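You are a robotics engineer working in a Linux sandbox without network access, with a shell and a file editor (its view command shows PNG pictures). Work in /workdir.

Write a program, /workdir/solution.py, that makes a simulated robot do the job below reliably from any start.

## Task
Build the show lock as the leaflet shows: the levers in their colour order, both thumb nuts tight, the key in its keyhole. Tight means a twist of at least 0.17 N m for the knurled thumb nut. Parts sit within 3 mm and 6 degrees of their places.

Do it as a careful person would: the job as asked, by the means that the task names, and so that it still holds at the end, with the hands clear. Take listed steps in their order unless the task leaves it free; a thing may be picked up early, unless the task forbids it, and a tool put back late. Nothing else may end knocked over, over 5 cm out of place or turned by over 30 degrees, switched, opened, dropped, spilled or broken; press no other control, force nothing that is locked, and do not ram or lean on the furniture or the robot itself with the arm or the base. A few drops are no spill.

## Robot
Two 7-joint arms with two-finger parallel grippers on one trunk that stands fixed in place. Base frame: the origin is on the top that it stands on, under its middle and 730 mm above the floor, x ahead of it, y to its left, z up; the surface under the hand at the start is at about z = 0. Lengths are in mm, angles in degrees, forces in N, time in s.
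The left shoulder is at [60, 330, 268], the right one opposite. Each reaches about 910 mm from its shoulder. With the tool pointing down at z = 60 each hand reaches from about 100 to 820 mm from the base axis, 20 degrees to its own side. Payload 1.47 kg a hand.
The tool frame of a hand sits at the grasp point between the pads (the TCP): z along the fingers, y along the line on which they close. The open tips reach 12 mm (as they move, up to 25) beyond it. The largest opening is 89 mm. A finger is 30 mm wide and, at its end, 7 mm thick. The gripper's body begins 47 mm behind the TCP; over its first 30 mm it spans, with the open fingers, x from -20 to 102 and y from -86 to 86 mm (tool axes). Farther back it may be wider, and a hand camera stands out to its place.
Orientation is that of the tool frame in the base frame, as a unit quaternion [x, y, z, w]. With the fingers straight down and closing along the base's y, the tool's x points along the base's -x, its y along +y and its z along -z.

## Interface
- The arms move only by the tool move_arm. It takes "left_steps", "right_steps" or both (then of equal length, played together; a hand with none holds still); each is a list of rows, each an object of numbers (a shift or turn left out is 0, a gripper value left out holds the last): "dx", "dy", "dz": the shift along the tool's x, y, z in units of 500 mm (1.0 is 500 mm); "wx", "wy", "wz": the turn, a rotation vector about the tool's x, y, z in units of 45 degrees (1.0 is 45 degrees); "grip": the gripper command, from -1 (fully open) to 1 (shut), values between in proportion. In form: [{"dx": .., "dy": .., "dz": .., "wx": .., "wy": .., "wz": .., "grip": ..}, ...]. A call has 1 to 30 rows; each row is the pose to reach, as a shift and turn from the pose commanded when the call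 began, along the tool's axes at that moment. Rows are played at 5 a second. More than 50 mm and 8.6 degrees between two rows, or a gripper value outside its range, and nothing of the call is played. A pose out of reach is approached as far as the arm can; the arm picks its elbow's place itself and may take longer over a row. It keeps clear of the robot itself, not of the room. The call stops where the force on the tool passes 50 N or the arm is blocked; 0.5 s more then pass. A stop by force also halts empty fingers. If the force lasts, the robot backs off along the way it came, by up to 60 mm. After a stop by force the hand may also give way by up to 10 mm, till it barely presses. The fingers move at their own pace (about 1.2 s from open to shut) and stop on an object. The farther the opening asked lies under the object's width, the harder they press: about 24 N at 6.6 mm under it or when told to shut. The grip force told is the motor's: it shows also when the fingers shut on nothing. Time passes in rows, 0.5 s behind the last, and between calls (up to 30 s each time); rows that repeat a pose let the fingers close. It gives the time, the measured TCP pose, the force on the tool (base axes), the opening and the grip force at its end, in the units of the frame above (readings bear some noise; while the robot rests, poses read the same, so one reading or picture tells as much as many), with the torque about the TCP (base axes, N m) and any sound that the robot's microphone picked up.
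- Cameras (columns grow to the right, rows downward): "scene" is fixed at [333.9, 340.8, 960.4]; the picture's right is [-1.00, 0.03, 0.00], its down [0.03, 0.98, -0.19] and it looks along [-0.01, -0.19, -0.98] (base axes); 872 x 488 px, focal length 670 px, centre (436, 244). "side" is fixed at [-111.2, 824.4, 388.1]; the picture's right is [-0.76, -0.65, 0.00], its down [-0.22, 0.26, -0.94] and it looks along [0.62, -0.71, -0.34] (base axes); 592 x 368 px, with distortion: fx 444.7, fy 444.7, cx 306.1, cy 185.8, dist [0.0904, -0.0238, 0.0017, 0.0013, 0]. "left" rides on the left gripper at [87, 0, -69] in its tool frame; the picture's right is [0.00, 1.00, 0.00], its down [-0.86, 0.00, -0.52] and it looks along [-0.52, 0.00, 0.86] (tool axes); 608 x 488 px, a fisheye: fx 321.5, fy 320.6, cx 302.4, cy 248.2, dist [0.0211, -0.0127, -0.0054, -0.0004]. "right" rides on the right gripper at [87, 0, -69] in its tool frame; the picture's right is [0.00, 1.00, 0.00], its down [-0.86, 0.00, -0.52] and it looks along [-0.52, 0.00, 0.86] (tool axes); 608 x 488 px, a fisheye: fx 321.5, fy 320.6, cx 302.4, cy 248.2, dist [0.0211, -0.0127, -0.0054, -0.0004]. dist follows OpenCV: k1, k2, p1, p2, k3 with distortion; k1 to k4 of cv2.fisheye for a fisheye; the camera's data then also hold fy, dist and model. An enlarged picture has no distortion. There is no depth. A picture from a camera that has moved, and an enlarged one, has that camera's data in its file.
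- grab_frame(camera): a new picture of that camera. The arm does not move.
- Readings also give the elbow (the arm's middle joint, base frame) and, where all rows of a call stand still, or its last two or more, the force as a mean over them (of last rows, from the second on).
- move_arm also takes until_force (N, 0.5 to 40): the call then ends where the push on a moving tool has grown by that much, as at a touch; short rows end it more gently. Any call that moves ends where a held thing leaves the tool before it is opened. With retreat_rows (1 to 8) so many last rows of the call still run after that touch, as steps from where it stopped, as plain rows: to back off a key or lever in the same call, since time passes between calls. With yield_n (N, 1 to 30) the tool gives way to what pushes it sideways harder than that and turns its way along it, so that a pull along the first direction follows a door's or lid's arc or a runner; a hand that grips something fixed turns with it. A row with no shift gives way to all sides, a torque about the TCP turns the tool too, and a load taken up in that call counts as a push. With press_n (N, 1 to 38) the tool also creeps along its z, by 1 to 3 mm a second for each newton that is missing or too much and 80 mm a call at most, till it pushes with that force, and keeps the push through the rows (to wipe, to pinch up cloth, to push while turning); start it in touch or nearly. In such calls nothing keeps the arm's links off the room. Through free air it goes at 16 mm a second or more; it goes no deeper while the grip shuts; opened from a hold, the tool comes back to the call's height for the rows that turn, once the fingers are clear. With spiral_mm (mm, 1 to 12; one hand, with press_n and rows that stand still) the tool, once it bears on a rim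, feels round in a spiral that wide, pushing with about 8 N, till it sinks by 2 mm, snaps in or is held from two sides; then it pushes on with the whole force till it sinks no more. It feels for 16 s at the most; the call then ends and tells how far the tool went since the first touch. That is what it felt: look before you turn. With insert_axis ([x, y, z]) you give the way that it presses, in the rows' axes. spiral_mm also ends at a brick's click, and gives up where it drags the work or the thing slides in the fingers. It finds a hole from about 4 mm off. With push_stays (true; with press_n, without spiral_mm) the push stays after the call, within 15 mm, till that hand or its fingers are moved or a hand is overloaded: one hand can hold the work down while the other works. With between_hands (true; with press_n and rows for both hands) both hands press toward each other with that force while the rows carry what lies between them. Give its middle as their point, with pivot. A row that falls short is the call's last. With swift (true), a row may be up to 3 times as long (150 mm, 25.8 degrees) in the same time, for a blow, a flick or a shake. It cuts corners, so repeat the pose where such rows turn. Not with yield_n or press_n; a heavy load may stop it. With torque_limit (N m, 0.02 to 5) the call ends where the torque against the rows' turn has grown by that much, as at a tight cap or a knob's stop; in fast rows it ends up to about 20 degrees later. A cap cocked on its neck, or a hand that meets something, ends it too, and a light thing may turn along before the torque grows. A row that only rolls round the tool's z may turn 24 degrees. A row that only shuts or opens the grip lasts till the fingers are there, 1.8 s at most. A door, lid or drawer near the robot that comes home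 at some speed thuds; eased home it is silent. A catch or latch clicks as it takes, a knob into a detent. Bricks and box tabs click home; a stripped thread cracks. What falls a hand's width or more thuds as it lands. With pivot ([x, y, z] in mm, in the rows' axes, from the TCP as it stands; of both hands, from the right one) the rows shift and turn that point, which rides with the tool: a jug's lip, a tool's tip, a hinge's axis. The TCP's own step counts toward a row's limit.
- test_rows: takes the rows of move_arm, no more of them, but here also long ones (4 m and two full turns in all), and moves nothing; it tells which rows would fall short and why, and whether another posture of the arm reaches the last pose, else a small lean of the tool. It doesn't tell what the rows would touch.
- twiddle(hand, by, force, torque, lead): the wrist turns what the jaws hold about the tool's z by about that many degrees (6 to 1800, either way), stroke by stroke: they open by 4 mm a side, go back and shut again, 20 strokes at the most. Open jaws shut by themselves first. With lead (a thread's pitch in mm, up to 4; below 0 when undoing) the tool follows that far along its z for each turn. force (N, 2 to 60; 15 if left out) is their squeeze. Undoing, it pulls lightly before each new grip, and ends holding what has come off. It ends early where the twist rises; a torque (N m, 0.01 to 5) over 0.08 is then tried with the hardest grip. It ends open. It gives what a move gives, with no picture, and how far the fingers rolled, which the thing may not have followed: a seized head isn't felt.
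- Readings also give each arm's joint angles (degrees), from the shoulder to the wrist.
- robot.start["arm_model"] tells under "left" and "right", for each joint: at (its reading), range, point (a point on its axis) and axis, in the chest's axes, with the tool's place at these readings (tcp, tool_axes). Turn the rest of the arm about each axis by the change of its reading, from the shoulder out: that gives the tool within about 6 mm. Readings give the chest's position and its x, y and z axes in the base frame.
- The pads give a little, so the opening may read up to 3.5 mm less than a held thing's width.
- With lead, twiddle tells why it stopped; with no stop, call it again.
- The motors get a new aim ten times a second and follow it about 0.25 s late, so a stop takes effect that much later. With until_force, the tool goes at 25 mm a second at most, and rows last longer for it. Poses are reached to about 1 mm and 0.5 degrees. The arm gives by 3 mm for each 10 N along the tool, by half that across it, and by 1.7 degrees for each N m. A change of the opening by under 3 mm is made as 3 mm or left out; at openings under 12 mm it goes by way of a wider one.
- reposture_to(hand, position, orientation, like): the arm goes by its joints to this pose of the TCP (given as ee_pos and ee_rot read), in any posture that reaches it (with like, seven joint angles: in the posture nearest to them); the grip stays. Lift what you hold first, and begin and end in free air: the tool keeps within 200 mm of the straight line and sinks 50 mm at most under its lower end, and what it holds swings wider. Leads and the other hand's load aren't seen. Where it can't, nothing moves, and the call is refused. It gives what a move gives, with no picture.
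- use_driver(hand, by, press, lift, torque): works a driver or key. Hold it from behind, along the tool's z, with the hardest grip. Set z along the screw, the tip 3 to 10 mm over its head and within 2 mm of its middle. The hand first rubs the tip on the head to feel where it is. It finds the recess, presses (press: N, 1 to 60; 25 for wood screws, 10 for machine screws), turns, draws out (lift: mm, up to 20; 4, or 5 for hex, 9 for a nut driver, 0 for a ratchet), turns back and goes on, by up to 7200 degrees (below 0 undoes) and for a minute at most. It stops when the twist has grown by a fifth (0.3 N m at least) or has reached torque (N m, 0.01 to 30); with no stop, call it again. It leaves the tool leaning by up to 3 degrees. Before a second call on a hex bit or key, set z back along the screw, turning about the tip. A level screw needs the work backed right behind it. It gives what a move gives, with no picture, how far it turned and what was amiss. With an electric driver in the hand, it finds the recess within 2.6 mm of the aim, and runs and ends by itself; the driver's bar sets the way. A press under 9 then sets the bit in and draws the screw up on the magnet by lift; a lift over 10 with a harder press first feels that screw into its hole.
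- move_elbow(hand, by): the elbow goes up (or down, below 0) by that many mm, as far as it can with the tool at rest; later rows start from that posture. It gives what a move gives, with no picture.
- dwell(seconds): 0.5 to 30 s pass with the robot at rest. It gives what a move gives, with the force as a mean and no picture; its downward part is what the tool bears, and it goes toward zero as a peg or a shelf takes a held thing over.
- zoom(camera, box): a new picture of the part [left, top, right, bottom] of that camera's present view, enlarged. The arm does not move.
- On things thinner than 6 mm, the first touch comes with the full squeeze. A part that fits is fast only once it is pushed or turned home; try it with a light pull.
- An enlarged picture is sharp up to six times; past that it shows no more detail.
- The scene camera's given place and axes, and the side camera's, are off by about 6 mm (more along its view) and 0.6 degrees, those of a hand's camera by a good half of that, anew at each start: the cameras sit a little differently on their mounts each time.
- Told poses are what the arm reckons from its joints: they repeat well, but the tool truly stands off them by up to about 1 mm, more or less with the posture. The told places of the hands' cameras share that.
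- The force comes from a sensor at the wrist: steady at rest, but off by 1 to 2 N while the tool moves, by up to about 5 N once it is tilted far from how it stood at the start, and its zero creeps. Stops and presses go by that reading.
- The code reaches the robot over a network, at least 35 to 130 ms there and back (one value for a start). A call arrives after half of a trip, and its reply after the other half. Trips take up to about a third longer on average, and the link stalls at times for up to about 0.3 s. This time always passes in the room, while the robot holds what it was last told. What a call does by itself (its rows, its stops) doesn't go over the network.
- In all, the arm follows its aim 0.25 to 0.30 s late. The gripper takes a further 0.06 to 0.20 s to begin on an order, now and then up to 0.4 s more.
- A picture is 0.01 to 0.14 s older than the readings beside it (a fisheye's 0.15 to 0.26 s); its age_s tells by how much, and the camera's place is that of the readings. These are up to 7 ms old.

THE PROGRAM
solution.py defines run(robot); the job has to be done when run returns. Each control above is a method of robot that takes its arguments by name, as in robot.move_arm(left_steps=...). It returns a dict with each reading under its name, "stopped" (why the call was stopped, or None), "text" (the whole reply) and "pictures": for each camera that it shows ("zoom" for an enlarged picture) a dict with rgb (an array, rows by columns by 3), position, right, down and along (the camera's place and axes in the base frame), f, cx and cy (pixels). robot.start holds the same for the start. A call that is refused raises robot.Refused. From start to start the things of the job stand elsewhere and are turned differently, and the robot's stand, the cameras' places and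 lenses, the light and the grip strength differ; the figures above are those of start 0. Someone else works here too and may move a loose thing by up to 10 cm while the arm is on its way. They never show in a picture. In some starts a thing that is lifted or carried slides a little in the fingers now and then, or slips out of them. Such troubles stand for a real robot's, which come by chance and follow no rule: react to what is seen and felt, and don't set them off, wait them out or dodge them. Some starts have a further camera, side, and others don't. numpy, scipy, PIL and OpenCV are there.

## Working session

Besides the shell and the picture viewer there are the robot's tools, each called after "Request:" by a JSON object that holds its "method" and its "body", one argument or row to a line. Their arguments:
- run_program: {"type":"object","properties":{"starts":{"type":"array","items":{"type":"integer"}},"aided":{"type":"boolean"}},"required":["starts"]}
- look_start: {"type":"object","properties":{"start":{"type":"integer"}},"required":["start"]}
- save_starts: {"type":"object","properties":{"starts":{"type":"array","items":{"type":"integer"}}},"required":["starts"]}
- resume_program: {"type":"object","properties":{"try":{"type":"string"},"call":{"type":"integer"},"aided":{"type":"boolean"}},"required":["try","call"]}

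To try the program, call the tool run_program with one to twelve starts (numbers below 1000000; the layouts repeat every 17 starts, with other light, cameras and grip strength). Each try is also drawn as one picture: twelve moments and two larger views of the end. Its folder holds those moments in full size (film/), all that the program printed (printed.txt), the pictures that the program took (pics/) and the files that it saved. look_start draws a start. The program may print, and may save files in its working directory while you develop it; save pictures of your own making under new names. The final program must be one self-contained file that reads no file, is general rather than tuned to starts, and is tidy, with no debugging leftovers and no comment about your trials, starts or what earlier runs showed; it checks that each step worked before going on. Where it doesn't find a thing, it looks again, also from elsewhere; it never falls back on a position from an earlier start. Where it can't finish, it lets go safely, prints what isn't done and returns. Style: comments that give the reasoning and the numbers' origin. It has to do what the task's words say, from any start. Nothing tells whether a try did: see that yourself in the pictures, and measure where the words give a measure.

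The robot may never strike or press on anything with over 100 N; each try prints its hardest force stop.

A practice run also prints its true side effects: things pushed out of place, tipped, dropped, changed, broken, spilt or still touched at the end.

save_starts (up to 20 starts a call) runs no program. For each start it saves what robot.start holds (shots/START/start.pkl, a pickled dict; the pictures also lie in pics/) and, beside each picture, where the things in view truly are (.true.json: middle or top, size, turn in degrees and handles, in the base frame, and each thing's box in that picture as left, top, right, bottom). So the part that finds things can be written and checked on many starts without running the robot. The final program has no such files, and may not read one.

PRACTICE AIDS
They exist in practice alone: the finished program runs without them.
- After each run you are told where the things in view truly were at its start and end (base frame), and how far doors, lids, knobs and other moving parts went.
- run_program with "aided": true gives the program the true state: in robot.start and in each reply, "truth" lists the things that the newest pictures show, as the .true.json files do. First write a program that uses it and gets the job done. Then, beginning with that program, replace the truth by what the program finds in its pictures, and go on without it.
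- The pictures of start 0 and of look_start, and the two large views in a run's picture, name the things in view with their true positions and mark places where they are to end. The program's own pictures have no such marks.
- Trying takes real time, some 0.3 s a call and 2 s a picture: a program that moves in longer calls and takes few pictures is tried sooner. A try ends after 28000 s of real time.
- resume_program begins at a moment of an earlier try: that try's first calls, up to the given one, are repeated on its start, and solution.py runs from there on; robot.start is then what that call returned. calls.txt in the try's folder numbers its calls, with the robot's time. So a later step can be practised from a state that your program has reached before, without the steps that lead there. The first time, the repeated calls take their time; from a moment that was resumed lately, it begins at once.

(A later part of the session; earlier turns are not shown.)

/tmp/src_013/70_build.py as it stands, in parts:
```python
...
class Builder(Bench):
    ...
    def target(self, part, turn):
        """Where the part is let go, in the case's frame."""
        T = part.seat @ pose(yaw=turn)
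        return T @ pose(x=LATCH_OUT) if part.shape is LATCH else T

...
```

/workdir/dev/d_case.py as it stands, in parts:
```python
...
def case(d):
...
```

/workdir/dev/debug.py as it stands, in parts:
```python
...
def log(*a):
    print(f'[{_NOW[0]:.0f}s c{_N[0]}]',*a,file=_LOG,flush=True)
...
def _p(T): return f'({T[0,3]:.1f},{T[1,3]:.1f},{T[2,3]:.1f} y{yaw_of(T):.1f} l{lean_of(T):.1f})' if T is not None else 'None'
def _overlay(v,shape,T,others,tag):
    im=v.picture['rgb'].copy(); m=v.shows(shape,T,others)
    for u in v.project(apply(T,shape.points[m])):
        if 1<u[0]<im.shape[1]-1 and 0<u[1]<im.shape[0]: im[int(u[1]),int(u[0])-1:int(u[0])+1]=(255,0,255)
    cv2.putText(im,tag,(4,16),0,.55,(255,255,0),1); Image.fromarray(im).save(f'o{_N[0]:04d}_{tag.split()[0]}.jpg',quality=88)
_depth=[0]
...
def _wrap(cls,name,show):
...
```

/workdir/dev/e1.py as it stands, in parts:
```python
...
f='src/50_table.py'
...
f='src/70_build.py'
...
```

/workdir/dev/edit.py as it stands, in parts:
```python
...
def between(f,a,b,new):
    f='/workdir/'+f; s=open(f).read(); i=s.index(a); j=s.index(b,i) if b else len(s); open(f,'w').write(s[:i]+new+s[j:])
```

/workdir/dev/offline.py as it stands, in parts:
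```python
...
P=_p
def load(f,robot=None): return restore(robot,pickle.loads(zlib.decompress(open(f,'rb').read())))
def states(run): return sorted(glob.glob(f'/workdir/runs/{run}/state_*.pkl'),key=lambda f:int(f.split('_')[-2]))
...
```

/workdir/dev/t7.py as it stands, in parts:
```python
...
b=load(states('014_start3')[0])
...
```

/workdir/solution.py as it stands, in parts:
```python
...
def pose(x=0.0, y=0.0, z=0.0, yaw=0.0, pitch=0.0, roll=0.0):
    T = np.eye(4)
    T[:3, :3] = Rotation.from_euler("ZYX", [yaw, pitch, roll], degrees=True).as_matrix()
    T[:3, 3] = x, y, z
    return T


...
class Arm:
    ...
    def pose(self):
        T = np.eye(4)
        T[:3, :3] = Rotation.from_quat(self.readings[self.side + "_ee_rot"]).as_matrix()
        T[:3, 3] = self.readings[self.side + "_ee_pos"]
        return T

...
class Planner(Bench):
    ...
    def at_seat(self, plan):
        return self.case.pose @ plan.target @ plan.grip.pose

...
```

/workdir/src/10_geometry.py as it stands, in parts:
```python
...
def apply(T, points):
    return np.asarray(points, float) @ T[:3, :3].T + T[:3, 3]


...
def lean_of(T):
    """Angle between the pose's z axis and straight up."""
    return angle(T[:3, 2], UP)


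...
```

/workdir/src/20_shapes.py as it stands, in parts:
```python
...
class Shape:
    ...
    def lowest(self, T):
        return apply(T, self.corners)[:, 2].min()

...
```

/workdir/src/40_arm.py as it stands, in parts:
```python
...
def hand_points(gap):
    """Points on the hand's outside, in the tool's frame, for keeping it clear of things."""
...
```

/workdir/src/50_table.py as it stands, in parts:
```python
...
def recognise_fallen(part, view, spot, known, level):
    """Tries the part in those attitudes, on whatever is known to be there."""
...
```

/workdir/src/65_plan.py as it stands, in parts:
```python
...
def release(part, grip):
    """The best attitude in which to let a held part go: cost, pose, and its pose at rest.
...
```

```bash
cd /workdir; cat src/60_bench.py src/65_plan.py
```

```text
# ---------------------------------------------------------------------------------------
# Finding things
# ---------------------------------------------------------------------------------------

# Spots that the left camera looks down on, with the wrist's twist. The first six cover the
# table; the others show it again from other sides.
LOOKOUTS = [(300, 180, 135), (270, 400, 135), (470, 370, 135), (470, 140, 135), (430, -70, 90),
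            (250, -40, 135), (250, 130, -120), (350, -120, -90), (430, 120, -120),
            (420, 330, -120), (290, 340, -120), (330, 230, 90)]
SURE = 0.68    # wrong shapes and wrong turns score under 0.6, right ones over 0.75
LIKELY = 0.55  # enough for a thing that is expected just there


class Bench:
    """Knows where everything is, and looks again when it does not."""

    def __init__(self, robot):
        readings = dict(robot.start)
        self.left, self.right = Arm(robot, "left", readings), Arm(robot, "right", readings)
        self.active = self.right
        self.case = Part("case", CASE, "black", (7000, 19000))
        self.block = Part("key's block", BLOCK, "wood", (1200, 3800))
        self.parts = parts_in_order()
        self.key = self.parts[-1]
        self.ribs = {}
        self.held = None    # the grip on the part in the active hand
        self.ending = None  # how that part is to go in
        self.case_lost = False
        self.current, self.done = self.case, []
        # The arms' feet, and the camera's post between them.
        self.map = TableMap([(self.left.shoulder[:2], 64), (self.right.shoulder[:2], 64),
                             ((0, 0), 52)])

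    # --- what is known

    def where(self, part):
        return self.case.pose @ part.pose if part.seated else part.pose

    def things(self, but=None):
        """Shapes and poses of all that is known."""
        return [(p.shape, self.where(p)) for p in [self.case, self.block, *self.parts]
                if p is not but and p.pose is not None]

    def hiders(self, but=None):
        """Those that hide what is behind them; the cover is clear."""
        return [(shape, T) for shape, T in self.things(but) if shape is not COVER]

    def ribs_and_things(self, but):
        return self.things(but) + [(RIB, T) for T in self.ribs.values()]

    def note(self, part, T):
        if part.flips and T[2, 2] < -0.5:
            T = T @ pose(z=2 * part.shape.centre[2], pitch=180)
        part.pose, part.last_seen = T, apply(T, part.shape.centre)
        if part.shape is LEVER and abs(T[2, 3] - 18) < 1 and lean_of(T) < 2:
            self.ribs[part] = raised(T, -T[2, 3])

    # --- the arms

    def park(self, arm):
        twist = np.clip(arm.polar(arm.pose)[3], -130, 130)
        arm.travel(arm.from_polar([55 if arm is self.left else -25, 400, 330, twist, 0, 0, 0]))

    def use(self, arm):
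        """One arm works at a time; the other waits off to its side."""
        if arm is not self.active:
            self.park(self.active)
            self.active = arm
        if not self.held:
            arm.unwind()
        if not arm.calibrated and self.case.pose is not None:
            self.calibrate(arm)

    def calibrate(self, arm):
        """Finds the camera's true place: only from there does the case seem to keep still."""
        told, seen = [], []
        # Were the case always in mid-picture, its turn could not be told from the camera's.
        for twist, dx, dy in ((140, 50, 0), (70, 0, 50), (0, 50, -50), (-70, 0, -50), (-140, 50, 50)):
            spots = [(self.case.pose[:3, 3] + [side * dx, side * dy, 30], 250, twist, tilt)
                     for tilt, side in ((-10, 1), (-10, -1), (-28, 1), (10, -1))]
            if any(arm.aim(*spot) for spot in spots):
                view = arm.look_closely(apply(self.case.pose, CASE.corners), 14)
                start = search(CASE, view, [self.case.pose @ pose(yaw=a) for a in (-2, 0, 2)], 20)[0]
                found = self.fit_case(view.nearer_and_farther(CASE, start, range(-14, 15, 2)), view,
                                      (20, 20, 20, 2, 2, 5))
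                if found.score > SURE:
                    told.append(view.told)
                    seen.append(inv(view.pose) @ found.pose)

        def misfit(v):
            # A degree counts as 2 mm. The last terms: the case stands on the table, and the
            # camera is within some 4 mm and 0.4 degrees of its told place.
            fix, case = step(v[:6]), self.case.pose @ step(v[6:])
            return np.concatenate([between(case, T @ fix @ S) * [1, 1, 1, 2, 2, 2]
                                   for T, S in zip(told, seen)]
                                  + [[0.3 * case[2, 3]], 0.04 * v[:3], 0.4 * v[3:6]])

        while len(told) >= 3:
            solved = least_squares(misfit, np.zeros(12))
            errors = np.abs(solved.fun[:6 * len(told)])
            if errors.max() < 1.2:
                arm.fix, arm.calibrated = step(solved.x[:6]), True
                return self.note(self.case, self.case.pose @ step(solved.x[6:]))
            del told[errors.argmax() // 6], seen[errors.argmax() // 6]
        raise self.lose_case(f"the {arm.side} camera could not be calibrated on the case")

    # --- searching

    def scan(self, arm, wanted):
        """Looks for the wanted things, upright, from where the arm is."""
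        view = arm.look()
        if arm.calibrated:
            self.map.add(view)
        for part in wanted:
            for spot in patches(view, part):
                taken = any(np.linalg.norm(apply(T, shape.centre)[:2] - spot[:2]) < 14
                            for shape, T in self.things() if shape not in (CASE, COVER))
                if part.pose is None and not taken:
                    close = arm.look_closely(spot[None], 1.25 * part.shape.radius + 10)
                    found = recognise(part, close, spot)
                    if found.score > SURE:
                        self.note(part, found.pose)

    def tour(self, lookouts):
        """Takes the left camera over one spot after another."""
        for x, y, twist in lookouts:
            self.use(self.left)
            if self.left.aim(np.array([x, y, 0.0]), 380, twist, -28):
                yield

    def look_round(self, point, distance, tilts=(-20, 0, -35)):
        """Takes the camera to one side of the point after another."""
        arm = self.active
        for twist in sorted((130, 45, -45, -130), key=lambda t: abs(t - arm.polar(arm.pose)[3])):
            if any(arm.aim(point, distance, twist, tilt) for tilt in tilts):
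                yield

    def survey(self, wanted, at_least):
        for n, _ in enumerate(self.tour(LOOKOUTS), 1):
            self.scan(self.left, [p for p in wanted if p.pose is None])
            if n >= at_least and all(p.pose is not None for p in wanted):
                break
        for shape, T in self.things():
            self.map.explain(shape, T)

    def find(self, part):
        """Looks for a thing that is not where it was: first about there, then everywhere."""
        if part is self.key and part.last_seen is None:
            return self.find_key()
        last = np.r_[LOOKOUTS[0][:2], 0] if part.last_seen is None else part.last_seen * [1, 1, 0]
        lookouts = sorted(LOOKOUTS, key=lambda spot: np.linalg.norm(spot[:2] - last[:2]))
        part.pose = None
        for n, _ in enumerate(chain(self.look_round(last, 300), self.tour(lookouts))):
            if self.hunt(part, last, thorough=n > 0):
                return
        raise Trouble(f"the {part.name} is nowhere to be seen")

    def hunt(self, part, last, thorough):
        """Looks for a part that may have fallen, from where the arm is."""
        arm, known, guesses = self.active, self.ribs_and_things(part), []
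        lookalikes = [(p.shape, self.where(p)) for p in self.parts
                      if p.colour == part.colour and p.pose is not None]
        spots = patches(arm.look(), part, lookalikes, fallen=True)
        spots = sorted(spots, key=lambda spot: np.linalg.norm(spot - last))[:3]
        if part.shape is COVER:
            # Over the case, its black knob does not stand out.
            spots.append(raised(self.case.pose, RIM)[:3, 3])
        for spot in spots:
            view = arm.look_closely(spot[None], 1.6 * part.shape.radius + 14)
            found = recognise_fallen(part, view, spot, known, level=True)
            if found.score < SURE + 0.1 and thorough and np.linalg.norm(spot - last) < 200:
                found = max(found, recognise_fallen(part, view, spot, known, level=False),
                            key=lambda f: f.score)
            if found.score > LIKELY:
                guesses.append((found, view))
            if found.score > SURE + 0.1:
                break
        return any(self.confirm(part, found.pose, view)
                   for found, view in sorted(guesses, key=lambda guess: -guess[0].score))

    def confirm(self, part, T, first):
        """One picture tells the ray on which a part lies, a second from aside how far along."""
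        arm, shape, centre = self.active, part.shape, apply(T, part.shape.centre)
        starts = first.nearer_and_farther(shape, T, range(-24, 25, 3))
        for _ in self.look_round(centre, 200, (-5, -20)):
            if angle(apply(arm.pose @ arm.mount, [0, 0, 0]) - centre, first.eye - centre) > 20:
                second = arm.look_closely(np.vstack([apply(U, shape.corners) for U in starts]), 5)
                T, score = best_fit(shape.whole, starts, [first, second], [9] * 6, 2.5,
                                    self.hiders(part))
                if score > SURE:
                    self.note(part, shape.settled(T))
                    return True
        return False

    def lose_case(self, why):
        self.case_lost = True
        return Trouble(why)

    def find_case(self):
        """With parts in it the case's colour is no guide, but it cannot have gone far."""
        arm, (x, y), yaw = self.active, self.case.pose[:2, 3], yaw_of(self.case.pose)
        freedom = 9, 9, 5, 0.5, 0.5, 5
        for _ in self.look_round(np.array([x, y, 0]), 380):
            view, starts = arm.look(), []
            for dx, dy in product((-75, 0, 75), repeat=2):
                poses = [pose(x + dx, y + dy, 0, yaw + a) for a in np.arange(-80, 81, 2.5)]
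                starts += search(CASE, view, poses, 40, 2)
            rough = max((self.fit_case([T], view, freedom) for T in starts), key=lambda f: f.score)
            view = arm.look_closely(apply(rough.pose, CASE.corners), 14)
            found = self.fit_case(view.nearer_and_farther(CASE, rough.pose, range(-8, 9, 2)), view,
                                  freedom)
            if found.score > SURE:
                self.case_lost = False
                return self.note(self.case, found.pose)
        raise Trouble("the case is nowhere to be seen")

    def find_key(self):
        if self.block.pose is None:
            self.find(self.block)
        for _ in self.look_round(apply(self.block.pose, KEY.centre), 230):
            if self.look_at_key(self.active):
                return
        # Either the block has been moved, or the key has; the next search is for that.
        if self.look_at_loose(self.active, self.block):
            self.key.last_seen = self.block.last_seen
        else:
            self.block.pose = None
        raise Trouble("the key is not where it should be")

    # --- measuring

    def look_at_key(self, arm):
        """Measures the key in its block, which shows its turn better than it does itself."""
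        corners = np.vstack([BLOCK.corners, apply(KEY_IN_BLOCK, KEY.corners)])
        view = arm.look_closely(apply(self.block.pose, corners), 8)
        if not self.measure_loose(self.block, view):
            return False
        T = self.block.pose @ KEY_IN_BLOCK
        found = fit(view.model(KEY, T), T, [view], (1, 1, 1, 2, 2, 5), 2.5, self.hiders(self.key))
        if found.score > LIKELY:
            self.key.pose = T
        return found.score > LIKELY

    def look_at_loose(self, arm, part):
        """Measures a loose part from close by; False if it has gone."""
        if part is self.key and part.last_seen is None:
            return self.look_at_key(arm)
        return self.measure_loose(part, arm.look_closely(apply(part.pose, part.shape.corners), 10))

    def measure_loose(self, part, view):
        T, shape = part.pose, view.model(part.shape, part.pose)
        middle = pose(*apply(T, shape.centre))
        turned = [middle @ pose(yaw=a) @ inv(middle) @ T for a in (-3, 0, 3)]
        found = best_fit(shape, [T] + search(shape, view, turned, 8, 2), [view],
                         lying_freedom(part.shape), 2.5, self.hiders(part))
        if found.score > LIKELY + 0.05:
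            self.note(part, found.pose)
        return found.score > LIKELY + 0.05

    def fit_case(self, starts, view, freedom, held=()):
        # The cover's own edges would be taken for those of the walls below it.
        contents = [(p.shape, starts[0] @ p.pose) for p in self.parts if p.seated]
        return best_fit(CASE, starts, [view], freedom, 2, contents + list(held))

    def look_at_case(self, arm, held=()):
        """Measures the case with this arm's camera, from where the arm is."""
        view, freedom = arm.look(), (3, 3, 0.15, 0.1, 0.1, 2)
        T = pose(*self.case.pose[:2, 3], 0, yaw_of(self.case.pose))
        found = self.fit_case([T], view, freedom, held)
        if found.score < SURE:
            starts = search(CASE, view, [T @ pose(yaw=a) for a in range(-8, 9, 2)], 15, 3)
            found = self.fit_case([found.pose] + starts, view, freedom, held)
        if found.score < LIKELY:
            raise self.lose_case("the case is not where it was")
        self.note(self.case, found.pose)

    def look_at_seated(self, arm, part):
        """The part's pose in the case, or None if it is not about where it is expected."""
        T = self.where(part)
        view = arm.look_closely(apply(T, part.shape.corners), 8)
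        shape = view.model(part.shape, T)
        # A nut can only be higher or lower on its stud; the others were felt to be down.
        freedom = {NUT: (0.3, 0.3, 4, 0.5, 0.5, 1), KEY: (1, 1, 1, 3, 3, 3)}.get(
            part.shape, (2, 2, 0.5, 0.5, 0.5, 3))
        options = [view], freedom, 2, self.hiders(part)
        found = fit(shape, T, *options)
        if found.score < SURE:
            starts = search(shape, view, [T @ pose(yaw=a) for a in range(-12, 13, 3)], 8, 3)
            found = best_fit(shape, [found.pose] + starts, *options)
        return inv(self.case.pose) @ found.pose if found.score > LIKELY else None

    def look_at_held(self, arm, part, grip, lifted=True):
        """The grip as it really is; the pads fix three of its six freedoms.

        One picture hardly tells x from z. Before the lift z is known, as the part still lies
        there; after it, what changes is that the part sinks or swings.
        """
        T = arm.pose @ inv(grip.pose)
        view = arm.look_closely(apply(T, part.shape.corners), 7)
        shape, pads = view.model(part.shape, T), grip.pose @ pose(z=tip_reach(grip.width) - 6)
        spin = 6 if part.shape.radius < 20 or part.shape is COVER else 0.7
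        freedom = (0.2, 0.4, 2, 0.5, 1.5, spin) if lifted else (2, 0.5, 0.3, 0.7, 0.5, spin)
        options = dict(others=self.hiders(part), axes=pads)
        found = fit(shape, T, [view], freedom, 2, **options)
        if found.score < SURE or np.abs(between(T @ pads, found.pose @ pads))[:3].max() > 1.5:
            slid = [T @ pads @ pose(x, 0, z, pitch=pitch) @ inv(pads)
                    for x, z, pitch in product((-3, 0, 3), (0, 3, 6), (-20, -10, 0, 10, 20))]
            other = best_fit(shape, slid, [view], (1, 0.5, 5, 0.5, 8, spin), **options)
            found = other if other.score > found.score + 0.08 else found
        if found.score < 0.45:
            raise Trouble(f"the {part.name} is not in the fingers as it should be")
        return grip._replace(pose=inv(found.pose) @ arm.pose)


# ---------------------------------------------------------------------------------------
# Planning: which arm, which grip, and by way of which place
# ---------------------------------------------------------------------------------------

LATCH_OUT = 13.0  # the latch goes in this far out, so that the fingers stay outside the wall
SLACK = 10.0      # the fingers come down this much wider than the part
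SNUG = 5.0        # and this much in the case, where there is no more room

Plan = namedtuple("Plan", "cost arm grip target")


def hover(T):
    """Where the hand waits and looks: 115 mm off, partly above and partly behind."""
    return raised(T @ pose(z=-69), 46)


def lift(part, T):
    """The way up with a part, slowly off its rest; the key has to leave its block as well."""
    return raised(T, 12), raised(T, 46 if part.shape is KEY else 13), hover(T)


def pushing(grip, out):
    """The shut fingers, leaning as in that grip, with their edge this far from the latch's nose."""
    # The nose, at y = -6, meets the middle of one finger, 16 mm above its tip.
    return downward(51 + out, -2.5, 20, 0, 180 - lean_of(grip.pose)) @ pose(-15, 0, 16 - tip_reach(0))


def release(part, grip):
    """The best attitude in which to let a held part go: cost, pose, and its pose at rest.

    Best is to end upright, with little to topple and little to fall once the hand is down.
    """
    shape, hand = part.shape, apply(grip.pose, hand_points(grip.width + SNUG))
    attitudes = [np.eye(4)] + [pose(pitch=180)] * part.flips
    attitudes += [downward(0, 0, 0, 0, tilt) @ inv(grip.pose) for tilt in range(-80, 61, 5)]
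    options = []
    for T in attitudes:
        if lean_of(T @ grip.pose) > 99:
            down = shape.settles(-T[2, :3])
            low = min(shape.lowest(T), apply(T, hand)[:, 2].min())
            cost = part.off_upright(down) / 3 + angle(-T[2, :3], down) / 8 + shape.lowest(T) - low
            T = pose(*-apply(T, shape.centre)[:2], -low) @ T
            options.append((cost, T, down))
    cost, T, down = min(options, key=lambda option: option[0])
    return cost, T, shape.laid(T, down)


class Planner(Bench):
    def near_seat(self, part, distance=6):
        centre = part.shape.centre
        return lean_of(part.pose) < 15 and distance > np.linalg.norm(
            apply(part.pose, centre) - apply(self.case.pose @ part.seat, centre))

    def endings(self, part):
        """Every way to put the part in that leaves the hand room."""
        # The grips are made to fit the inside of the case; only the key's lean over it.
        room = self.map.room([(shape, T) for shape, T in self.things(part) if part is self.key
                              or np.linalg.norm((T - self.case.pose)[:2, 3]) > 70], 0)
        for arm, grip, turn in product((self.left, self.right), part.grips, part.turns):
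            target = part.seat @ pose(LATCH_OUT * (part.shape is LATCH), yaw=turn)
            T = self.case.pose @ target @ grip.pose
            if room(apply(T, hand_points(grip.width))) >= 2:
                yield Plan(1.5 * arm.strain(T) + grip.penalty + 4 * part.failures(T), arm, grip, target)

    def pick_cost(self, part):
        """Returns a function: how awkward is it for this arm to take the part with this grip?"""
        # Unknown things on the mat are up to 45 mm high; round a part on a rest, it is the rest.
        low = part.shape.lowest(part.pose)
        room = self.map.room(self.ribs_and_things(part), 45 if low < 5 else low - 2)

        def cost(arm, grip):
            T = part.pose @ grip.pose
            if lean_of(T) < 122 or abs(T[2, 1]) > 0.55:
                return np.inf
            points = hand_points(grip.width + self.opening(part))
            margin = room(np.vstack([apply(T, points), apply(T @ pose(z=-40), points)]))
            if self.near_seat(part) and lean_of(grip.pose) > 179:
                # It can be taken out the way it was put in, but not along with the one below it.
                margin = 16 if apply(T, points)[:, 2].min() > low else -1
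            return (arm.strain(T) + 8 * part.failures(T) + 3 * (arm is not self.active)
                    + ((16 - margin) / 3 if margin >= 0 else np.inf))
        return cost

    def opening(self, part):
        in_case = np.abs(apply(inv(self.case.pose) @ part.pose, part.shape.centre)[:2]) < (64, 46)
        return SNUG if in_case.all() else SLACK

    def can_work(self, arm, part, T):
        """The robot keeps clear of its own left foot, so toward that a few mm must be to spare."""
        toward = np.r_[5 * unit(self.left.shoulder[:2] - T[:2, 3]), 0]
        return arm.reaches(hover(T), T, pose(*toward) @ T, *lift(part, T))

    def first_in_reach(self, part, plans, tool_poses):
        """The cheapest plan whose poses its arm can reach, with as few changes of arm as may be."""
        plans, tested = sorted((p for p in plans if p.cost < np.inf), key=lambda p: p.cost), {}
        for arm in dict.fromkeys(p.arm for p in plans):
            self.use(arm)
            for plan in [p for p in plans if p.arm is arm][:80]:
                for T in tool_poses(plan):
                    key = arm.side, (np.round(T, 2) + 0.0).tobytes()
                    if key not in tested:
                        tested[key] = self.can_work(arm, part, T)
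                    if not tested[key]:
                        break
                else:
                    return plan
        return None

    def plan(self, part):
        """How to take the part; the plan has no target if the part has to be moved first."""
        def at_part(plan):
            return [part.pose @ plan.grip.pose]

        def at_case(plan):
            push = [part.seat @ pushing(plan.grip, LATCH_OUT + 5)] * (part.shape is LATCH)
            return [self.case.pose @ T for T in [plan.target @ plan.grip.pose] + push]

        cost, endings = self.pick_cost(part), list(self.endings(part))
        direct = [p._replace(cost=p.cost + cost(p.arm, p.grip)) for p in endings]
        self.ending = self.first_in_reach(part, direct, lambda plan: at_part(plan) + at_case(plan))
        if self.ending:
            return self.ending
        self.ending = self.first_in_reach(part, endings, at_case)
        if not self.ending:
            raise Trouble(f"no arm can reach the place of the {part.name}")
        moves = []
        for grip in chain(part.pinch_grips(), part.turners):
            costs = [cost(arm, grip) for arm in (self.left, self.right)]
            if min(costs) < np.inf:
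                extra = grip.penalty + release(part, grip)[0]
                moves += [Plan(c + extra, arm, grip, None) for c, arm in zip(costs, (self.left, self.right))]
        plan = self.first_in_reach(part, moves, at_part)
        if not plan:
            raise Trouble(f"no arm can get at the {part.name}")
        return plan

    def free_place(self, arm, part):
        """Where on the mat this arm can let the part go, and how the part will lie there."""
        room, grip, then = self.map.room(self.ribs_and_things(part), 45), self.held, self.ending
        _, T, resting = release(part, grip)
        tool, next_tool = T @ grip.pose, resting @ then.grip.pose
        points = [apply(U, part.shape.points[::6]) * [1, 1, 0] for U in (T, resting)]
        points.append(apply(tool, hand_points(grip.width + SLACK)))
        upright = lean_of(resting) < 10
        if upright:
            points.append(apply(next_tool, hand_points(then.grip.width + SLACK)))
        points, options = np.vstack(points), []
        for x, y in product(range(160, 460, 20), range(-140, 500, 20)):
            if room(np.array([[x, y, 0]])) == 16 and self.map.on_mat(np.array([[x, y + 90, 0]])):
                for place in (pose(x, y, 0, yaw) for yaw in range(0, 360, 30)):
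                    margin = room(apply(place, points))
                    if margin >= 4:
                        cost = arm.strain(place @ tool) + (16 - margin) / 8
                        cost += then.arm.strain(place @ next_tool if upright else place @ tool)
                        options.append((cost + np.linalg.norm((place - arm.pose)[:2, 3]) / 300, place))
        for _, place in sorted(options, key=lambda option: option[0])[:40]:
            if arm.reaches(hover(place @ tool), place @ tool):
                return place @ T, place @ resting
        raise Trouble(f"there is no free place for the {part.name}")
```

```bash
cd /workdir; cat src/70_build.py; cat dev/debug.py dev/build.sh dev/offline.py dev/t7.py dev/mkres.py dev/lg.sh dev/om.py
```

```text
# ---------------------------------------------------------------------------------------
# Building
# ---------------------------------------------------------------------------------------

TWIST = 0.25  # N m; asked for is 0.17, and the wrist's reading errs a little
ATTEMPTS = 12


def misplacement(part, T):
    """How far (mm, degrees) a pose in the case is from the part's place."""
    centre = part.shape.centre
    spin = wrap(yaw_of(T) - yaw_of(part.seat), part.period) if part.period else 0
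    return np.linalg.norm(apply(T, centre) - apply(part.seat, centre)), np.hypot(spin, lean_of(T))


def in_place(part, T):
    """The task allows 3 mm and 6 degrees; a quarter of that is left for errors of measuring."""
    distance, turn = misplacement(part, T)
    return distance < 2.25 and turn < 4.5


class Builder(Planner):
    # --- handling

    def check_grip(self, arm, part, grip):
        # The pads give, so the opening may read up to 3.5 mm less than the width.
        if not max(grip.width - 4.5, 1) < arm.gap < grip.width + 2.5:
            raise Trouble(f"the fingers do not hold the {part.name} as they should")

    def reach_down(self, arm, part, T):
        arm.move(T @ pose(z=-50))
        if arm.feel(T @ pose(z=-6), stride=5) > 3:
            raise Trouble(f"the fingers met something above the {part.name}")
        arm.settle(T)

    def take(self, arm, part, grip):
        """Picks the part up; False if it has moved, so that the plan no longer holds."""
        planned = part.pose
        arm.set_gap(grip.width + self.opening(part))
        arm.travel(hover(planned @ grip.pose))
        arm.rest()
        if not self.look_at_loose(arm, part):
            part.pose = None
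            return False
        T = part.pose @ grip.pose
        if np.abs(between(planned, part.pose)).max() > 12 or not self.can_work(arm, part, T):
            return False
        part.failed.append(T)
        self.reach_down(arm, part, T)
        low = part.shape.lowest(part.pose)
        if low < 2 and apply(T, hand_points(grip.width))[:, 2].min() < low + 0.5:
            # A thin part leaves no margin for the arm's own error, so the tips feel for the table.
            arm.feel(raised(arm.pose, -1.5), force=3, stride=0.7)
        arm.set_gap(0)
        held = grip._replace(pose=inv(part.pose) @ arm.pose)
        self.check_grip(arm, part, held)
        self.held = self.look_at_held(arm, part, held, lifted=False)
        part.failed.pop()
        part.pose, part.last_seen = None, apply(part.pose, part.shape.centre)
        off, up, away = lift(part, arm.pose)
        arm.run(arm.line(off, 6) + arm.line(up, start=off) + arm.line(away, start=up))
        self.check_grip(arm, part, self.held)
        return True

    def withdraw(self, arm):
        clear = arm.pose @ pose(z=-30)
        arm.run(arm.line(clear, 10) + arm.line(hover(arm.pose), start=clear))

    def let_go(self, arm, part):
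        # The key's bow is 26 mm wide, and must not catch should it turn.
        arm.set_gap(34 if part is self.key else self.held.width + SNUG)
        self.held = None
        self.withdraw(arm)

    def put_down(self, arm, part):
        T, resting = self.free_place(arm, part)
        tool = T @ self.held.pose
        arm.travel(hover(tool))
        arm.move(raised(tool, 30))
        arm.feel(raised(tool, -1.5), stride=3)
        self.note(part, resting)
        self.let_go(arm, part)

    def measure(self, arm, part, slack):
        """Measures part and case from one spot, so that the camera's errors cancel.

        Low in the case less of the part shows, so there a change within slack counts as none.
        """
        arm.rest()
        self.check_grip(arm, part, self.held)
        seen, corners = self.look_at_held(arm, part, self.held), part.shape.corners
        if np.abs(apply(self.held.pose @ inv(seen.pose), corners) - corners).max() > slack:
            self.held = seen
        slide = between(self.ending.grip.pose, self.held.pose)
        if part is not self.key and (np.abs(slide[[0, 2]]).max() > 4.5 or abs(slide[4]) > 8):
            raise Trouble(f"the {part.name} has slid too far in the fingers")
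        self.look_at_case(arm, [(part.shape, arm.pose @ inv(self.held.pose))])

    def insert(self, arm, part, target):
        """Lowers the held part into the case until it is down at its place."""
        def tool(height):
            return self.case.pose @ raised(target, height) @ self.held.pose

        def height():
            return (arm.pose - tool(0))[2, 3]

        above = part.entry - target[2, 3]
        arm.travel(tool(max(above + 45, CARRY - 20 - tool(0)[2, 3])))
        self.measure(arm, part, 0)
        arm.move(tool(above + 15))
        arm.feel(tool(above), stride=4)
        # Fingers that reach below a lever must stop short of the next; it drops the rest.
        end = max(-1.5, 0.5 - apply(self.held.pose, hand_points(self.held.width))[:, 2].min())
        down = max(0, end) + part.snag / 2 + 0.3
        if part.shape is NUT:
            # It slips 5 mm onto its stud before the thread begins.
            end, down = STUD_TOP - 8 - target[2, 3], STUD_TOP - 2 - target[2, 3]
        # Bevels need a firmer push, but that would turn a long part in the fingers.
        push = 10 if part.shape.radius < 25 else 4
        part.failed.append(tool(0))
        # The camera looks along the tool's x, and so judges that direction worst.
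        for attempt, (dx, dy) in enumerate(((0, 0), (0, 0), (1, 0), (-1, 0), (0, 1), (0, -1))):
            self.measure(arm, part, 0.3 if attempt else 1.0)
            arm.settle(pose(*tool(0)[:3, :2] @ (dx, dy)) @ tool(above))
            for force in (4, push, push):
                before = height()
                arm.feel(raised(arm.pose, end - before), force)
                if not end + 2.5 < height() < before - 0.5:
                    break
            if height() < down:
                part.failed.pop()
                return self.check_grip(arm, part, self.held)
            arm.move(raised(arm.pose, above - height()), 8)
        raise Trouble(f"the {part.name} does not go in")

    def push_latch(self, arm, part):
        """Slides the latch home with the edge of the shut fingers."""
        start, home = (self.case.pose @ part.seat @ pushing(self.ending.grip, out)
                       for out in (LATCH_OUT + 5, 0))
        arm.set_gap(0)
        arm.travel(hover(start))
        self.reach_down(arm, part, start)
        arm.feel(home, force=8)
        part.pose = part.seat
        arm.move(start, 10)
        self.withdraw(arm)

    def tighten(self, arm, part):
        """Runs the nut down its stud, some six turns, until the wrist feels the twist."""
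        if not self.held:
            T = self.where(part) @ self.ending.grip.pose
            arm.set_gap(self.ending.grip.width + SLACK)
            arm.travel(hover(T))
            self.reach_down(arm, part, T)
        # From here on the nut must not be lifted, as the case would come along.
        self.held = None
        for _ in range(6):
            stopped = arm.call("twiddle", hand=arm.side, by=1800, force=15, torque=TWIST,
                               lead=1.0)["stopped"]
            if stopped:
                break
        if "torque asked" not in (stopped or ""):
            raise Trouble(f"the nut did not get tight ({stopped})")
        self.withdraw(arm)

    # --- the steps of the leaflet

    def bring(self, part):
        """Takes the part into the case, or at least to a better place on the table."""
        if part.pose is None:
            self.find(part)
            T = inv(self.case.pose) @ part.pose
            if in_place(part, T) or part.shape in (LATCH, NUT) and self.near_seat(part, 16):
                # It has slipped from the fingers right into its place.
                part.pose, part.seated = T, True
                return self.use(self.ending.arm)
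        _, arm, grip, target = self.plan(part)
        self.use(arm)
        if not self.take(arm, part, grip):
            return
        if target is None:
            return self.put_down(arm, part)
        self.insert(arm, part, target)
        part.pose, part.seated = target, True
        if part.shape is not NUT:
            self.let_go(arm, part)

    def inspect(self, part):
        """Where the part is in the case, if it can be seen. Bad news has to be seen twice."""
        arm, seen = self.active, None
        arm.rest()
        for _ in chain([None], self.look_round(apply(self.where(part), part.shape.centre), 200)):
            self.look_at_case(arm)
            found = self.look_at_seated(arm, part)
            if found is not None and (in_place(part, found) or seen is not None):
                return found
            seen = seen if found is None else found
        return seen

    def install(self, part):
        """One attempt at a part; True once it is seen to be in its place."""
        if not part.seated:
            self.bring(part)
        if not part.seated:
            return False
        if part.shape is LATCH:
            self.push_latch(self.active, part)
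        if part.shape is NUT:
            self.tighten(self.active, part)
        seen = self.inspect(part)
        if seen is None:
            part.last_seen = apply(self.where(part), part.shape.centre)
            part.pose, part.seated = None, False
            raise Trouble(f"the {part.name} is not to be seen at its place")
        part.pose = seen
        if in_place(part, seen):
            return True
        if part.shape not in (LATCH, NUT):
            self.note(part, self.where(part))
            part.seated = False
        raise Trouble(f"the {part.name} is off its place")

    def back_off(self, part):
        """Gets the hand up, whatever has happened. It only opens if that drops nothing."""
        arm = self.active
        arm.call("dwell", seconds=1.0)
        if self.held and arm.gap < 1:
            part.last_seen = apply(arm.pose @ inv(self.held.pose), part.shape.centre)
            self.held, part.pose, part.seated = None, None, False
        if not self.held and arm.readings[arm.side + "_grip_force"] > 1:
            arm.set_gap(arm.gap + SNUG)
        # Close to the robot's own body, a leaning hand may only get out along its fingers.
        for back in (0, 40):
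            if arm.pose[2, 3] < CARRY - 20:
                T = arm.pose @ pose(z=-back)
                arm.play(arm.line(T, 15) + arm.line(raised(T, CARRY - T[2, 3]), 15, T))

    def recover(self, part):
        """Ends with the case found and the hands empty."""
        self.back_off(part)
        if self.case_lost:
            self.find_case()
        if self.held:
            self.put_down(self.active, part)

    def persist(self, action, part):
        """Tries until the action succeeds, starting afresh after any trouble."""
        self.current, troubled = part, False
        for _ in range(ATTEMPTS):
            try:
                if troubled:
                    self.recover(part)
                troubled = False
                if action(part):
                    return
            except Trouble as trouble:
                print(f"Another attempt is needed: {trouble}.")
                troubled = True
        raise Trouble(f"{ATTEMPTS} attempts at the {part.name} have failed")

    def get_bearings(self, case):
        if case.pose is None:
            self.survey([case], 1)
        if case.pose is None:
            raise Trouble("the case is nowhere to be seen")
        self.use(self.left)
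        self.survey([self.block, *self.parts[:-1]], 6)
        return True

    def assemble(self):
        for part in self.parts:
            if part not in self.done:
                self.persist(self.install, part)
                self.done.append(part)

    def stand_down(self):
        """Sets down whatever is still held, if need be just where it is, and clears the hands."""
        arm = self.active
        with suppress(Trouble):
            self.recover(self.current)
        with suppress(Trouble):
            if self.held:
                arm.feel(raised(arm.pose, -arm.pose[2, 3]), stride=5)
                self.let_go(arm, self.current)
        with suppress(Trouble):
            self.park(self.active)


def run(robot):
    builder = Builder(robot)
    try:
        builder.persist(builder.get_bearings, builder.case)
        builder.assemble()
        print("The lock is built.")
    except Trouble as trouble:
        missing = ", ".join(part.name for part in builder.parts if part not in builder.done)
        print(f"Giving up: {trouble}. Not done: {missing}.")
    builder.stand_down()


# ======================= DEBUG (never in the final file) =======================
import pickle, time, traceback, sys, zlib, base64
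from PIL import Image
_T0=time.time(); _N=[0]; _LOG=open('log.txt','w'); _NOW=[0.0]
def log(*a):
    print(f'[{_NOW[0]:.0f}s c{_N[0]}]',*a,file=_LOG,flush=True)
_NAMES={v:k for k,v in list(globals().items()) if isinstance(v,Shape)}
def _name(s): return _NAMES.get(s) or [n+'w' for k,n in _NAMES.items() if vars(k).get('whole') is s][0]
def _p(T): return f'({T[0,3]:.1f},{T[1,3]:.1f},{T[2,3]:.1f} y{yaw_of(T):.1f} l{lean_of(T):.1f})' if T is not None else 'None'
def _overlay(v,shape,T,others,tag):
    im=v.picture['rgb'].copy(); m=v.shows(shape,T,others)
    for u in v.project(apply(T,shape.points[m])):
        if 1<u[0]<im.shape[1]-1 and 0<u[1]<im.shape[0]: im[int(u[1]),int(u[0])-1:int(u[0])+1]=(255,0,255)
    cv2.putText(im,tag,(4,16),0,.55,(255,255,0),1); Image.fromarray(im).save(f'o{_N[0]:04d}_{tag.split()[0]}.jpg',quality=88)
_depth=[0]
_fit,_best_fit,_recognise=fit,best_fit,recognise
def _report(shape,f,view,others):
    if _depth[0]==0:
        log('  fit',_name(shape),f'{f.score:.2f}',_p(f.pose)); _overlay(view,shape,f.pose,others,f'{_name(shape)} {f.score:.2f}')
def fit(shape,T,view,freedom,reach=2.5,others=(),**k):
    f=_fit(shape,T,view,freedom,reach,others,**k); _report(shape,f,view,others); return f
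def best_fit(shape,starts,view,freedom,reach=2.5,others=(),**k):
    _depth[0]+=1; f=_best_fit(shape,starts,view,freedom,reach,others,**k); _depth[0]-=1; _report(shape,f,view,others); return f
def recognise(part,view,spot,*a):
    _depth[0]+=1; f=_recognise(part,view,spot,*a); _depth[0]-=1
    log('  recognise',part.name,np.round(spot),f'{f.score:.2f}',_p(f.pose))
    return f
class _Robot:
    def __init__(s,r): s.r=r; s.start=r.start; s.Refused=r.Refused
    def __getattr__(s,name):
        def call(**k):
            try: rep=getattr(s.r,name)(**k)
            except s.r.Refused as e: log('  REFUSED',name,e); raise
            _N[0]+=1; _NOW[0]=rep.get('time_s',_NOW[0])
            if name=='test_rows':
                if 'every row is in reach' not in rep['text']: log('  test:',rep['text'][:110].replace('\n',' '))
            elif name not in('grab_frame','zoom','dwell','move_arm') or rep.get('stopped') or 'heard' in rep['text'] or 'sound' in rep['text']:
                side='left' if 'left_steps' in k or k.get('hand')=='left' else 'right'
                extra=[l for l in rep['text'].split('\n') if not l.startswith(('left_','right_','time_s','chest','left joints','right joints'))]
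                extra=' '.join(extra).replace("the force on the tool changed by as much as was asked; the commanded pose now lies on the row's","TOUCH")
                log('  ',name,{a:b for a,b in k.items() if 'steps' not in a},'|',extra[:330],rep.get(side+'_ee_pos'),'F',rep.get(side+'_wrist_force'),'M',rep.get(side+'_torque'),'gap',rep.get(side+'_finger_gap'))
            return rep
        return call
def _wrap(cls,name,show):
    f=getattr(cls,name)
    def g(self,*a,**k):
        try: r=f(self,*a,**k)
        except Trouble as e:
            if not getattr(e,'logged',0): e.logged=1; log(name,'TROUBLE',e)
            raise
        t=show(self,a,r)
        if t: log(name,t)
        return r
    setattr(cls,name,g)
_wrap(Bench,'calibrate',lambda s,a,r:f'{a[0].side} fix {np.round(between(np.eye(4),a[0].fix),2)} case {_p(s.case.pose)}')
_wrap(Bench,'look_at_held',lambda s,a,r:f'{a[1].name} change {np.round(between(r.pose,s.held.pose),2)} gap {a[0].gap}')
_wrap(Planner,'plan',lambda s,a,r:f'=== {a[0].name} {_p(a[0].pose)} {r.arm.side} cost {r.cost:.1f} pick {np.round(r.arm.polar(a[0].pose@r.grip.pose))} '+(f'RELAY w{r.grip.width}' if r.target is None else f'place {np.round(r.arm.polar(s.at_seat(r))[:4])}'))
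_wrap(Planner,'free_place',lambda s,a,r:_p(r[0])+_p(r[1]))
_wrap(Builder,'inspect',lambda s,a,r:f'>>> {a[0].name} '+('None' if r is None else f'{np.round(misplacement(a[0],r),1)} {np.round(between(a[0].seat,r),1)}'))
_wrap(Builder,'install',lambda s,a,r:None)
_wrap(Bench,'find',lambda s,a,r:f'{a[0].name} {_p(a[0].pose)}')
_wrap(Arm,'feel',lambda s,a,r:f'left {r:.2f} off {np.round(between(s.pose,a[0]),2)} F {s.readings[s.side+"_wrist_force"]}')
_wrap(Arm,'travel',lambda s,a,r:f'{s.side} {np.round(s.polar(s.pose)[:4])} J {np.round(s.joints)} elbow {np.round(s.readings[s.side+"_elbow"])}')
_wrap(Arm,'settle',lambda s,a,r:f'{np.round(between(s.pose,a[0]),2)}')
def _all(s): return [s.case,s.block,*s.parts]
def _state(s):
    arms={a.side:{k:v for k,v in vars(a).items() if k not in('robot','readings')} for a in (s.left,s.right)}
    arms={a:{**d,'lens':{**d['lens'],'rgb':np.zeros_like(d['lens']['rgb'])}} for a,d in arms.items()}
    return dict(arms=arms,readings={k:v for k,v in s.left.readings.items() if k.startswith(('left_','right_'))},
        parts=[(p.pose,p.seated,p.last_seen) for p in _all(s)],ribs={_all(s).index(p):T for p,T in s.ribs.items()},
        map={k:v for k,v in vars(s.map).items() if k!='grid'},active=s.active.side)
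def restore(robot,st):
    class R: start=None
    b=Builder.__new__(Builder); rd=st['readings']; init=Arm.__init__
    def fake(a,r,side,readings): vars(a).update(st['arms'][side]); a.robot=robot; a.readings=rd
    Arm.__init__=fake; R.start={}; b.__init__(R); Arm.__init__=init
    b.active=getattr(b,st['active'])
    for p,(T,sd,ls) in zip(_all(b),st['parts']): p.pose,p.seated,p.last_seen=T,sd,ls
    b.ribs={_all(b)[i]:T for i,T in st['ribs'].items()}; vars(b.map).update(st['map'])
    return b
_install=Builder.install
def _inst(s,part):
    open(f'state_{_N[0]}_{part.name.split()[0]}.pkl','wb').write(zlib.compress(pickle.dumps(_state(s)))); return _install(s,part)
Builder.install=_inst
def resume(robot,blob,call):
    _N[0]=call; b=restore(robot,pickle.loads(zlib.decompress(base64.b64decode(blob)))); b.left.rest()
    return b
_run=run
def run(robot):
    np.set_printoptions(suppress=True,linewidth=200)
    try: _run(_Robot(robot))
    except Exception: log(traceback.format_exc()); print(traceback.format_exc()[-300:])
    print('real',round(time.time()-_T0),'s, cpu',round(time.process_time()))
#!/bin/bash
cd /workdir; cat src/*.py > solution.py
for a in "$@"; do cat dev/$a.py >> solution.py; done
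python3 -m py_compile solution.py && rm -rf __pycache__ && wc -l solution.py
from env import *
import zlib,re
_src=open('/workdir/dev/debug.py').read()
exec(_src[_src.index('def _all(s)'):_src.index('_install=')],globals())
exec(_src[_src.index('def _p(T)'):_src.index('def _overlay')],globals())
P=_p
def load(f,robot=None): return restore(robot,pickle.loads(zlib.decompress(open(f,'rb').read())))
def states(run): return sorted(glob.glob(f'/workdir/runs/{run}/state_*.pkl'),key=lambda f:int(f.split('_')[-2]))
def shots(run):
    d=f'/workdir/runs/{run}'; calls=[l.split() for l in open(d+'/calls.txt')]
    n=[int(c[0]) for c in calls if len(c)>3 and c[3] in('zoom','grab_frame')]
    files=[f for f in sorted(glob.glob(d+'/pics/*.png'),key=lambda f:int(f.split('/')[-1].split('_')[0])) if not f.split('/')[-1].startswith('000')]
    return dict(zip(n[-len(files):],files))
np.set_printoptions(suppress=True,linewidth=200,precision=2)
from offline import *
import time
b=load(states('014_start3')[0])
Arm.reaches=lambda s,*a:True
Bench.use=lambda s,a:None
def show(p,T):
    for k in range(4):
        b.note(p,T); t=time.time()
        try: r=b.plan(p)
        except Trouble as e: print('   ',p.name,P(T),e); return
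        if r.target is not None: print('   ',p.name,P(p.pose),'direct',r.arm.side,r.arm.polar(p.pose@r.grip.pose).round(),r.arm.polar(b.case.pose@r.target@r.grip.pose).round()); return
        b.held=r.grip
        try: A,T=b.free_place(r.arm,p)
        except Trouble as e: print(e); return
        b.held=None
        print('   ',p.name,P(p.pose),r.arm.side,f'cost {r.cost:.1f} w{r.grip.width} pen{r.grip.penalty:.1f}',r.arm.polar(p.pose@r.grip.pose).round()[2:],'->',r.arm.polar(A@r.grip.pose).round()[2:],'drop %.1f'%p.shape.lowest(A),f'lean {lean_of(A):.0f}->{lean_of(T):.0f}',f'{time.time()-t:.1f}s')
n={p.name.split()[0]:p for p in b.parts}
print([(p.name,P(p.pose)) for p in b.parts[:4]+b.parts[11:]])
for k in ('latch','bolt','sleeve','follower'): n[k].pose=None
n['key'].last_seen=np.zeros(3)
for name,d in (('sleeve',(0,1,0)),('follower',(1,0,0)),('follower',(.9,.4,.16)),('follower',(0,0,1)),('nut',(0,0,1)),('nut',(1,0,0)),('latch',(0,1,0)),('latch',(0,-1,0)),('latch',(0,0,1)),('bolt',(0,1,0)),('bolt',(0,0,1)),('collar',(1,0,0)),('red',(0,0,1)),('red',(0,0,-1)),('key',(1,0,0)),('key',(-1,0,0))):
    if len(sys.argv)>1 and name not in sys.argv: continue
    p=n[name]; old=p.pose; print(name,d); show(p,p.shape.laid(pose(300,330,0,30),p.shape.settles(np.array(d,float)))); p.pose=old
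# usage: mkres.py rundir partname  -> dev/res.py ; build with: dev/build.sh debug res
import sys,glob,base64
f=sorted(glob.glob(f'/workdir/runs/{sys.argv[1]}/state_*_{sys.argv[2]}.pkl'),key=lambda f:int(f.split('_')[-2]))[int(sys.argv[3]) if len(sys.argv)>3 else 0]; call=int(f.split('_')[-2])
open('/workdir/dev/res.py','w').write(f"\n_BLOB={base64.b64encode(open(f,'rb').read())!r}\ndef _run(robot):\n    resume(robot,_BLOB,{call}+1).assemble()\n"); print('resume at call',call)
#!/bin/bash
# usage: lg.sh rundir [from-pattern] 
sed -n "/${2:-.}/,\$p" /workdir/runs/$1/log.txt | grep -v "^ \|^Trace\|recognise.* 0\.[0-4]" | sed 's/ elbow.*//' | cut -c1-${3:-150}
# usage: om.py RUN size cols call1 call2 ... -> /tmp/k.png (overlays by call number)
import sys,glob; from PIL import Image
run,size,cols=sys.argv[1],int(sys.argv[2]),int(sys.argv[3])
fs=[sorted(glob.glob(f'/workdir/runs/{run}/o{int(c):04d}_*.jpg'))[-1] for c in sys.argv[4:]]
W=Image.new('RGB',(size*cols,size*((len(fs)+cols-1)//cols)))
for i,f in enumerate(fs):
    im=Image.open(f); im=im.resize((size,int(size*im.height/im.width)),Image.LANCZOS); W.paste(im,(size*(i%cols),size*(i//cols)))
W.save('/tmp/k.png')
```

```bash
cd /workdir/dev; cat edit.py env.py; cat > /tmp/e.py <<'EOF'
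import re
p='/workdir/dev/debug.py'; s=open(p).read()
s=s.replace("""_fit,_best_fit,_recognise=fit,best_fit,recognise
def _report(shape,f,view,others):
    if _depth[0]==0:
""","""_fit,_best_fit,_recognise,_recognise_fallen=fit,best_fit,recognise,recognise_fallen
def _report(shape,f,views,others):
    view=views[-1]
    if _depth[0]==0:
""")
s=s.replace("""class _Robot:""","""def recognise_fallen(part,view,spot,known,level):
    _depth[0]+=1; f=_recognise_fallen(part,view,spot,known,level); _depth[0]-=1
    log('fallen?',part.name,np.round(spot),level,f'{f.score:.2f}',_p(f.pose)); _overlay(view,part.shape.whole,f.pose,(),f'fallen{int(level)} {f.score:.2f}')
    return f
class _Robot:""")
s=s.replace("between(r.pose,s.held.pose)","between(r.pose,a[2].pose)")
s=s.replace("s.at_seat(r)","s.case.pose@r.target@r.grip.pose")
s=s.replace("""_wrap(Arm,'feel'""","""_wrap(Bench,'confirm',lambda s,a,r:f'{a[0].name} {r} {_p(a[0].pose)}')
_wrap(Bench,'find_case',lambda s,a,r:_p(s.case.pose))
_wrap(Builder,'recover',lambda s,a,r:'done')
_wrap(Arm,'feel'""")
s=s.replace("""map={k:v for k,v in vars(s.map).items() if k!='grid'},active=s.active.side)""","""map={k:v for k,v in vars(s.map).items() if k!='grid'},active=s.active.side,done=[s.parts.index(p) for p in s.done],failed=[p.failed for p in s.parts])""")
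s=s.replace("""vars(b.map).update(st['map'])
""","""vars(b.map).update(st['map'])
    b.done=[b.parts[i] for i in st.get('done',[i for i,p in enumerate(b.parts) if p.seated])]
""")
s=s.replace("""_run=run
""","""def _say(*a):
    log('PRINT',*a); __import__('builtins').print(f'[{_NOW[0]:.0f}s c{_N[0]}]',*a)
print=lambda *a,**k: __import__('builtins').print(*a,**k) if k else _say(*a)
_run=run
""")
open(p,'w').write(s)
EOF
python3 /tmp/e.py; cd /workdir; dev/build.sh debug; python3 -m pyflakes solution.py 2>/dev/null | head; cd dev; python3 t7.py red
```

```text
def sub(f,a,b,n=1):
    f='/workdir/'+f; s=open(f).read(); assert a in s,(f,a[:60]); open(f,'w').write(s.replace(a,b) if n==0 else s.replace(a,b,n))
def between(f,a,b,new):
    f='/workdir/'+f; s=open(f).read(); i=s.index(a); j=s.index(b,i) if b else len(s); open(f,'w').write(s[:i]+new+s[j:])
import sys,glob,json,pickle
sys.path.insert(0,'/workdir/dev')
for f in sorted(glob.glob('/workdir/src/*.py')): exec(compile(open(f).read(),f,'exec'))
from mont import mont
from PIL import Image
def pic(f):
    p=json.load(open(f.replace('.png','.json'))); p['rgb']=np.array(Image.open(f).convert('RGB'))
    for k in ('position','right','down','along'): p[k]=np.array(p[k],float)
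    return p
def truth(s):
    T={}
    for f in glob.glob(f'/workdir/shots/{s%17}/pics/*.true.json'):
        for t in json.load(open(f))['things']: T[(t['name'],tuple(t['centre']))]=t
    return list(T.values())
def overlay(v,things,scale=1,col=((255,0,255),(0,255,255),(255,255,0))):
    im=cv2.resize(v.picture['rgb'],None,fx=scale,fy=scale,interpolation=cv2.INTER_CUBIC)
    for k,(s,T) in enumerate(things):
        m=v.shows(s,T,[t for j,t in enumerate(things) if j!=k])
        for u in v.project(apply(T,s.points[m]))*scale:
            im[int(u[1]),int(u[0])]=col[k%3]; im[int(u[1]),int(u[0])-1]=col[k%3]
    return im
2000 solution.py
[('latch bar', '(321.0,375.4,0.0 y-110.6 l0.1)'), ('bolt', '(212.3,304.4,-0.7 y-3.2 l0.4)'), ('sleeve', '(208.8,47.9,-0.3 y95.2 l0.1)'), ('follower', '(236.6,-110.4,0.1 y61.6 l0.2)'), ('nut', '(381.2,178.1,-0.1 y0.1 l0.0)'), ('nut', '(386.0,425.5,0.0 y1.1 l0.1)'), ('key', 'None')]
red (0, 0, 1)
there is no free place for the red lever
red (0, 0, -1)
    red lever (300.0,330.0,0.0 y30.0 l0.0) direct left [  3. 264.  25.  27.   0.   0.  -0.] [-44. 259.  52.  36.  -0.   0.   0.]
```

```bash
cd /workdir/dev; cat > t10.py <<'EOF'
from offline import *
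b=load(states('014_start3')[0])
n={p.name.split()[0]:p for p in b.parts}
p=n['red']
for g in p.turners:
    c,T,rest=release(p,g)
    tool=T@g.pose
    print('cost',c,'lever lean',lean_of(T),'tool lean',lean_of(tool),P(tool),'rest',P(rest),'lowest lever',p.shape.lowest(T),'x axis',T[:3,0], 'toolx',tool[:3,0],'toolz',tool[:3,2])
    for gap in (35,40):
        h=apply(tool,hand_points(gap)); i=h[:,2].argsort()[:3]; print(gap,h[i],hand_points(gap)[i])
EOF
python3 t10.py
```

```text
cost 10.000038198886706 lever lean 80.00000000002021 tool lean 104.99999999996929 (30.8,-0.0,44.1 y-180.0 l105.0) rest (0.2,0.0,0.0 y-0.0 l0.0) lowest lever -3.552713678800501e-15 x axis [ 0.17 -0.    0.98] toolx [-0.26 -0.    0.97] toolz [-0.97  0.   -0.26]
35 [[118.73  22.     9.71]
 [118.73  -0.     9.71]
 [118.73  -0.     9.71]] [[-56.  22. -76.]
 [-56.   0. -76.]
 [-56.  -0. -76.]]
40 [[118.73  22.     9.71]
 [118.73  -0.     9.71]
 [118.73  -0.     9.71]] [[-56.  22. -76.]
 [-56.   0. -76.]
 [-56.  -0. -76.]]
cost 9.37503819888802 lever lean 75.00000000003072 tool lean 124.99999999991977 (-33.9,0.0,53.5 y180.0 l125.0) rest (-0.2,0.0,0.0 y-180.0 l0.0) lowest lever -3.552713678800501e-15 x axis [-0.26  0.    0.97] toolx [-0.57  0.   -0.82] toolz [ 0.82  0.   -0.57]
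35 [[-148.16   22.      5.31]
 [-148.16    0.      5.31]
 [-148.16    0.      5.31]] [[105.  22. -66.]
 [105.   0. -66.]
 [105.  -0. -66.]]
40 [[-148.16   22.      5.31]
 [-148.16    0.      5.31]
 [-148.16    0.      5.31]] [[105.  22. -66.]
 [105.   0. -66.]
 [105.  -0. -66.]]
```

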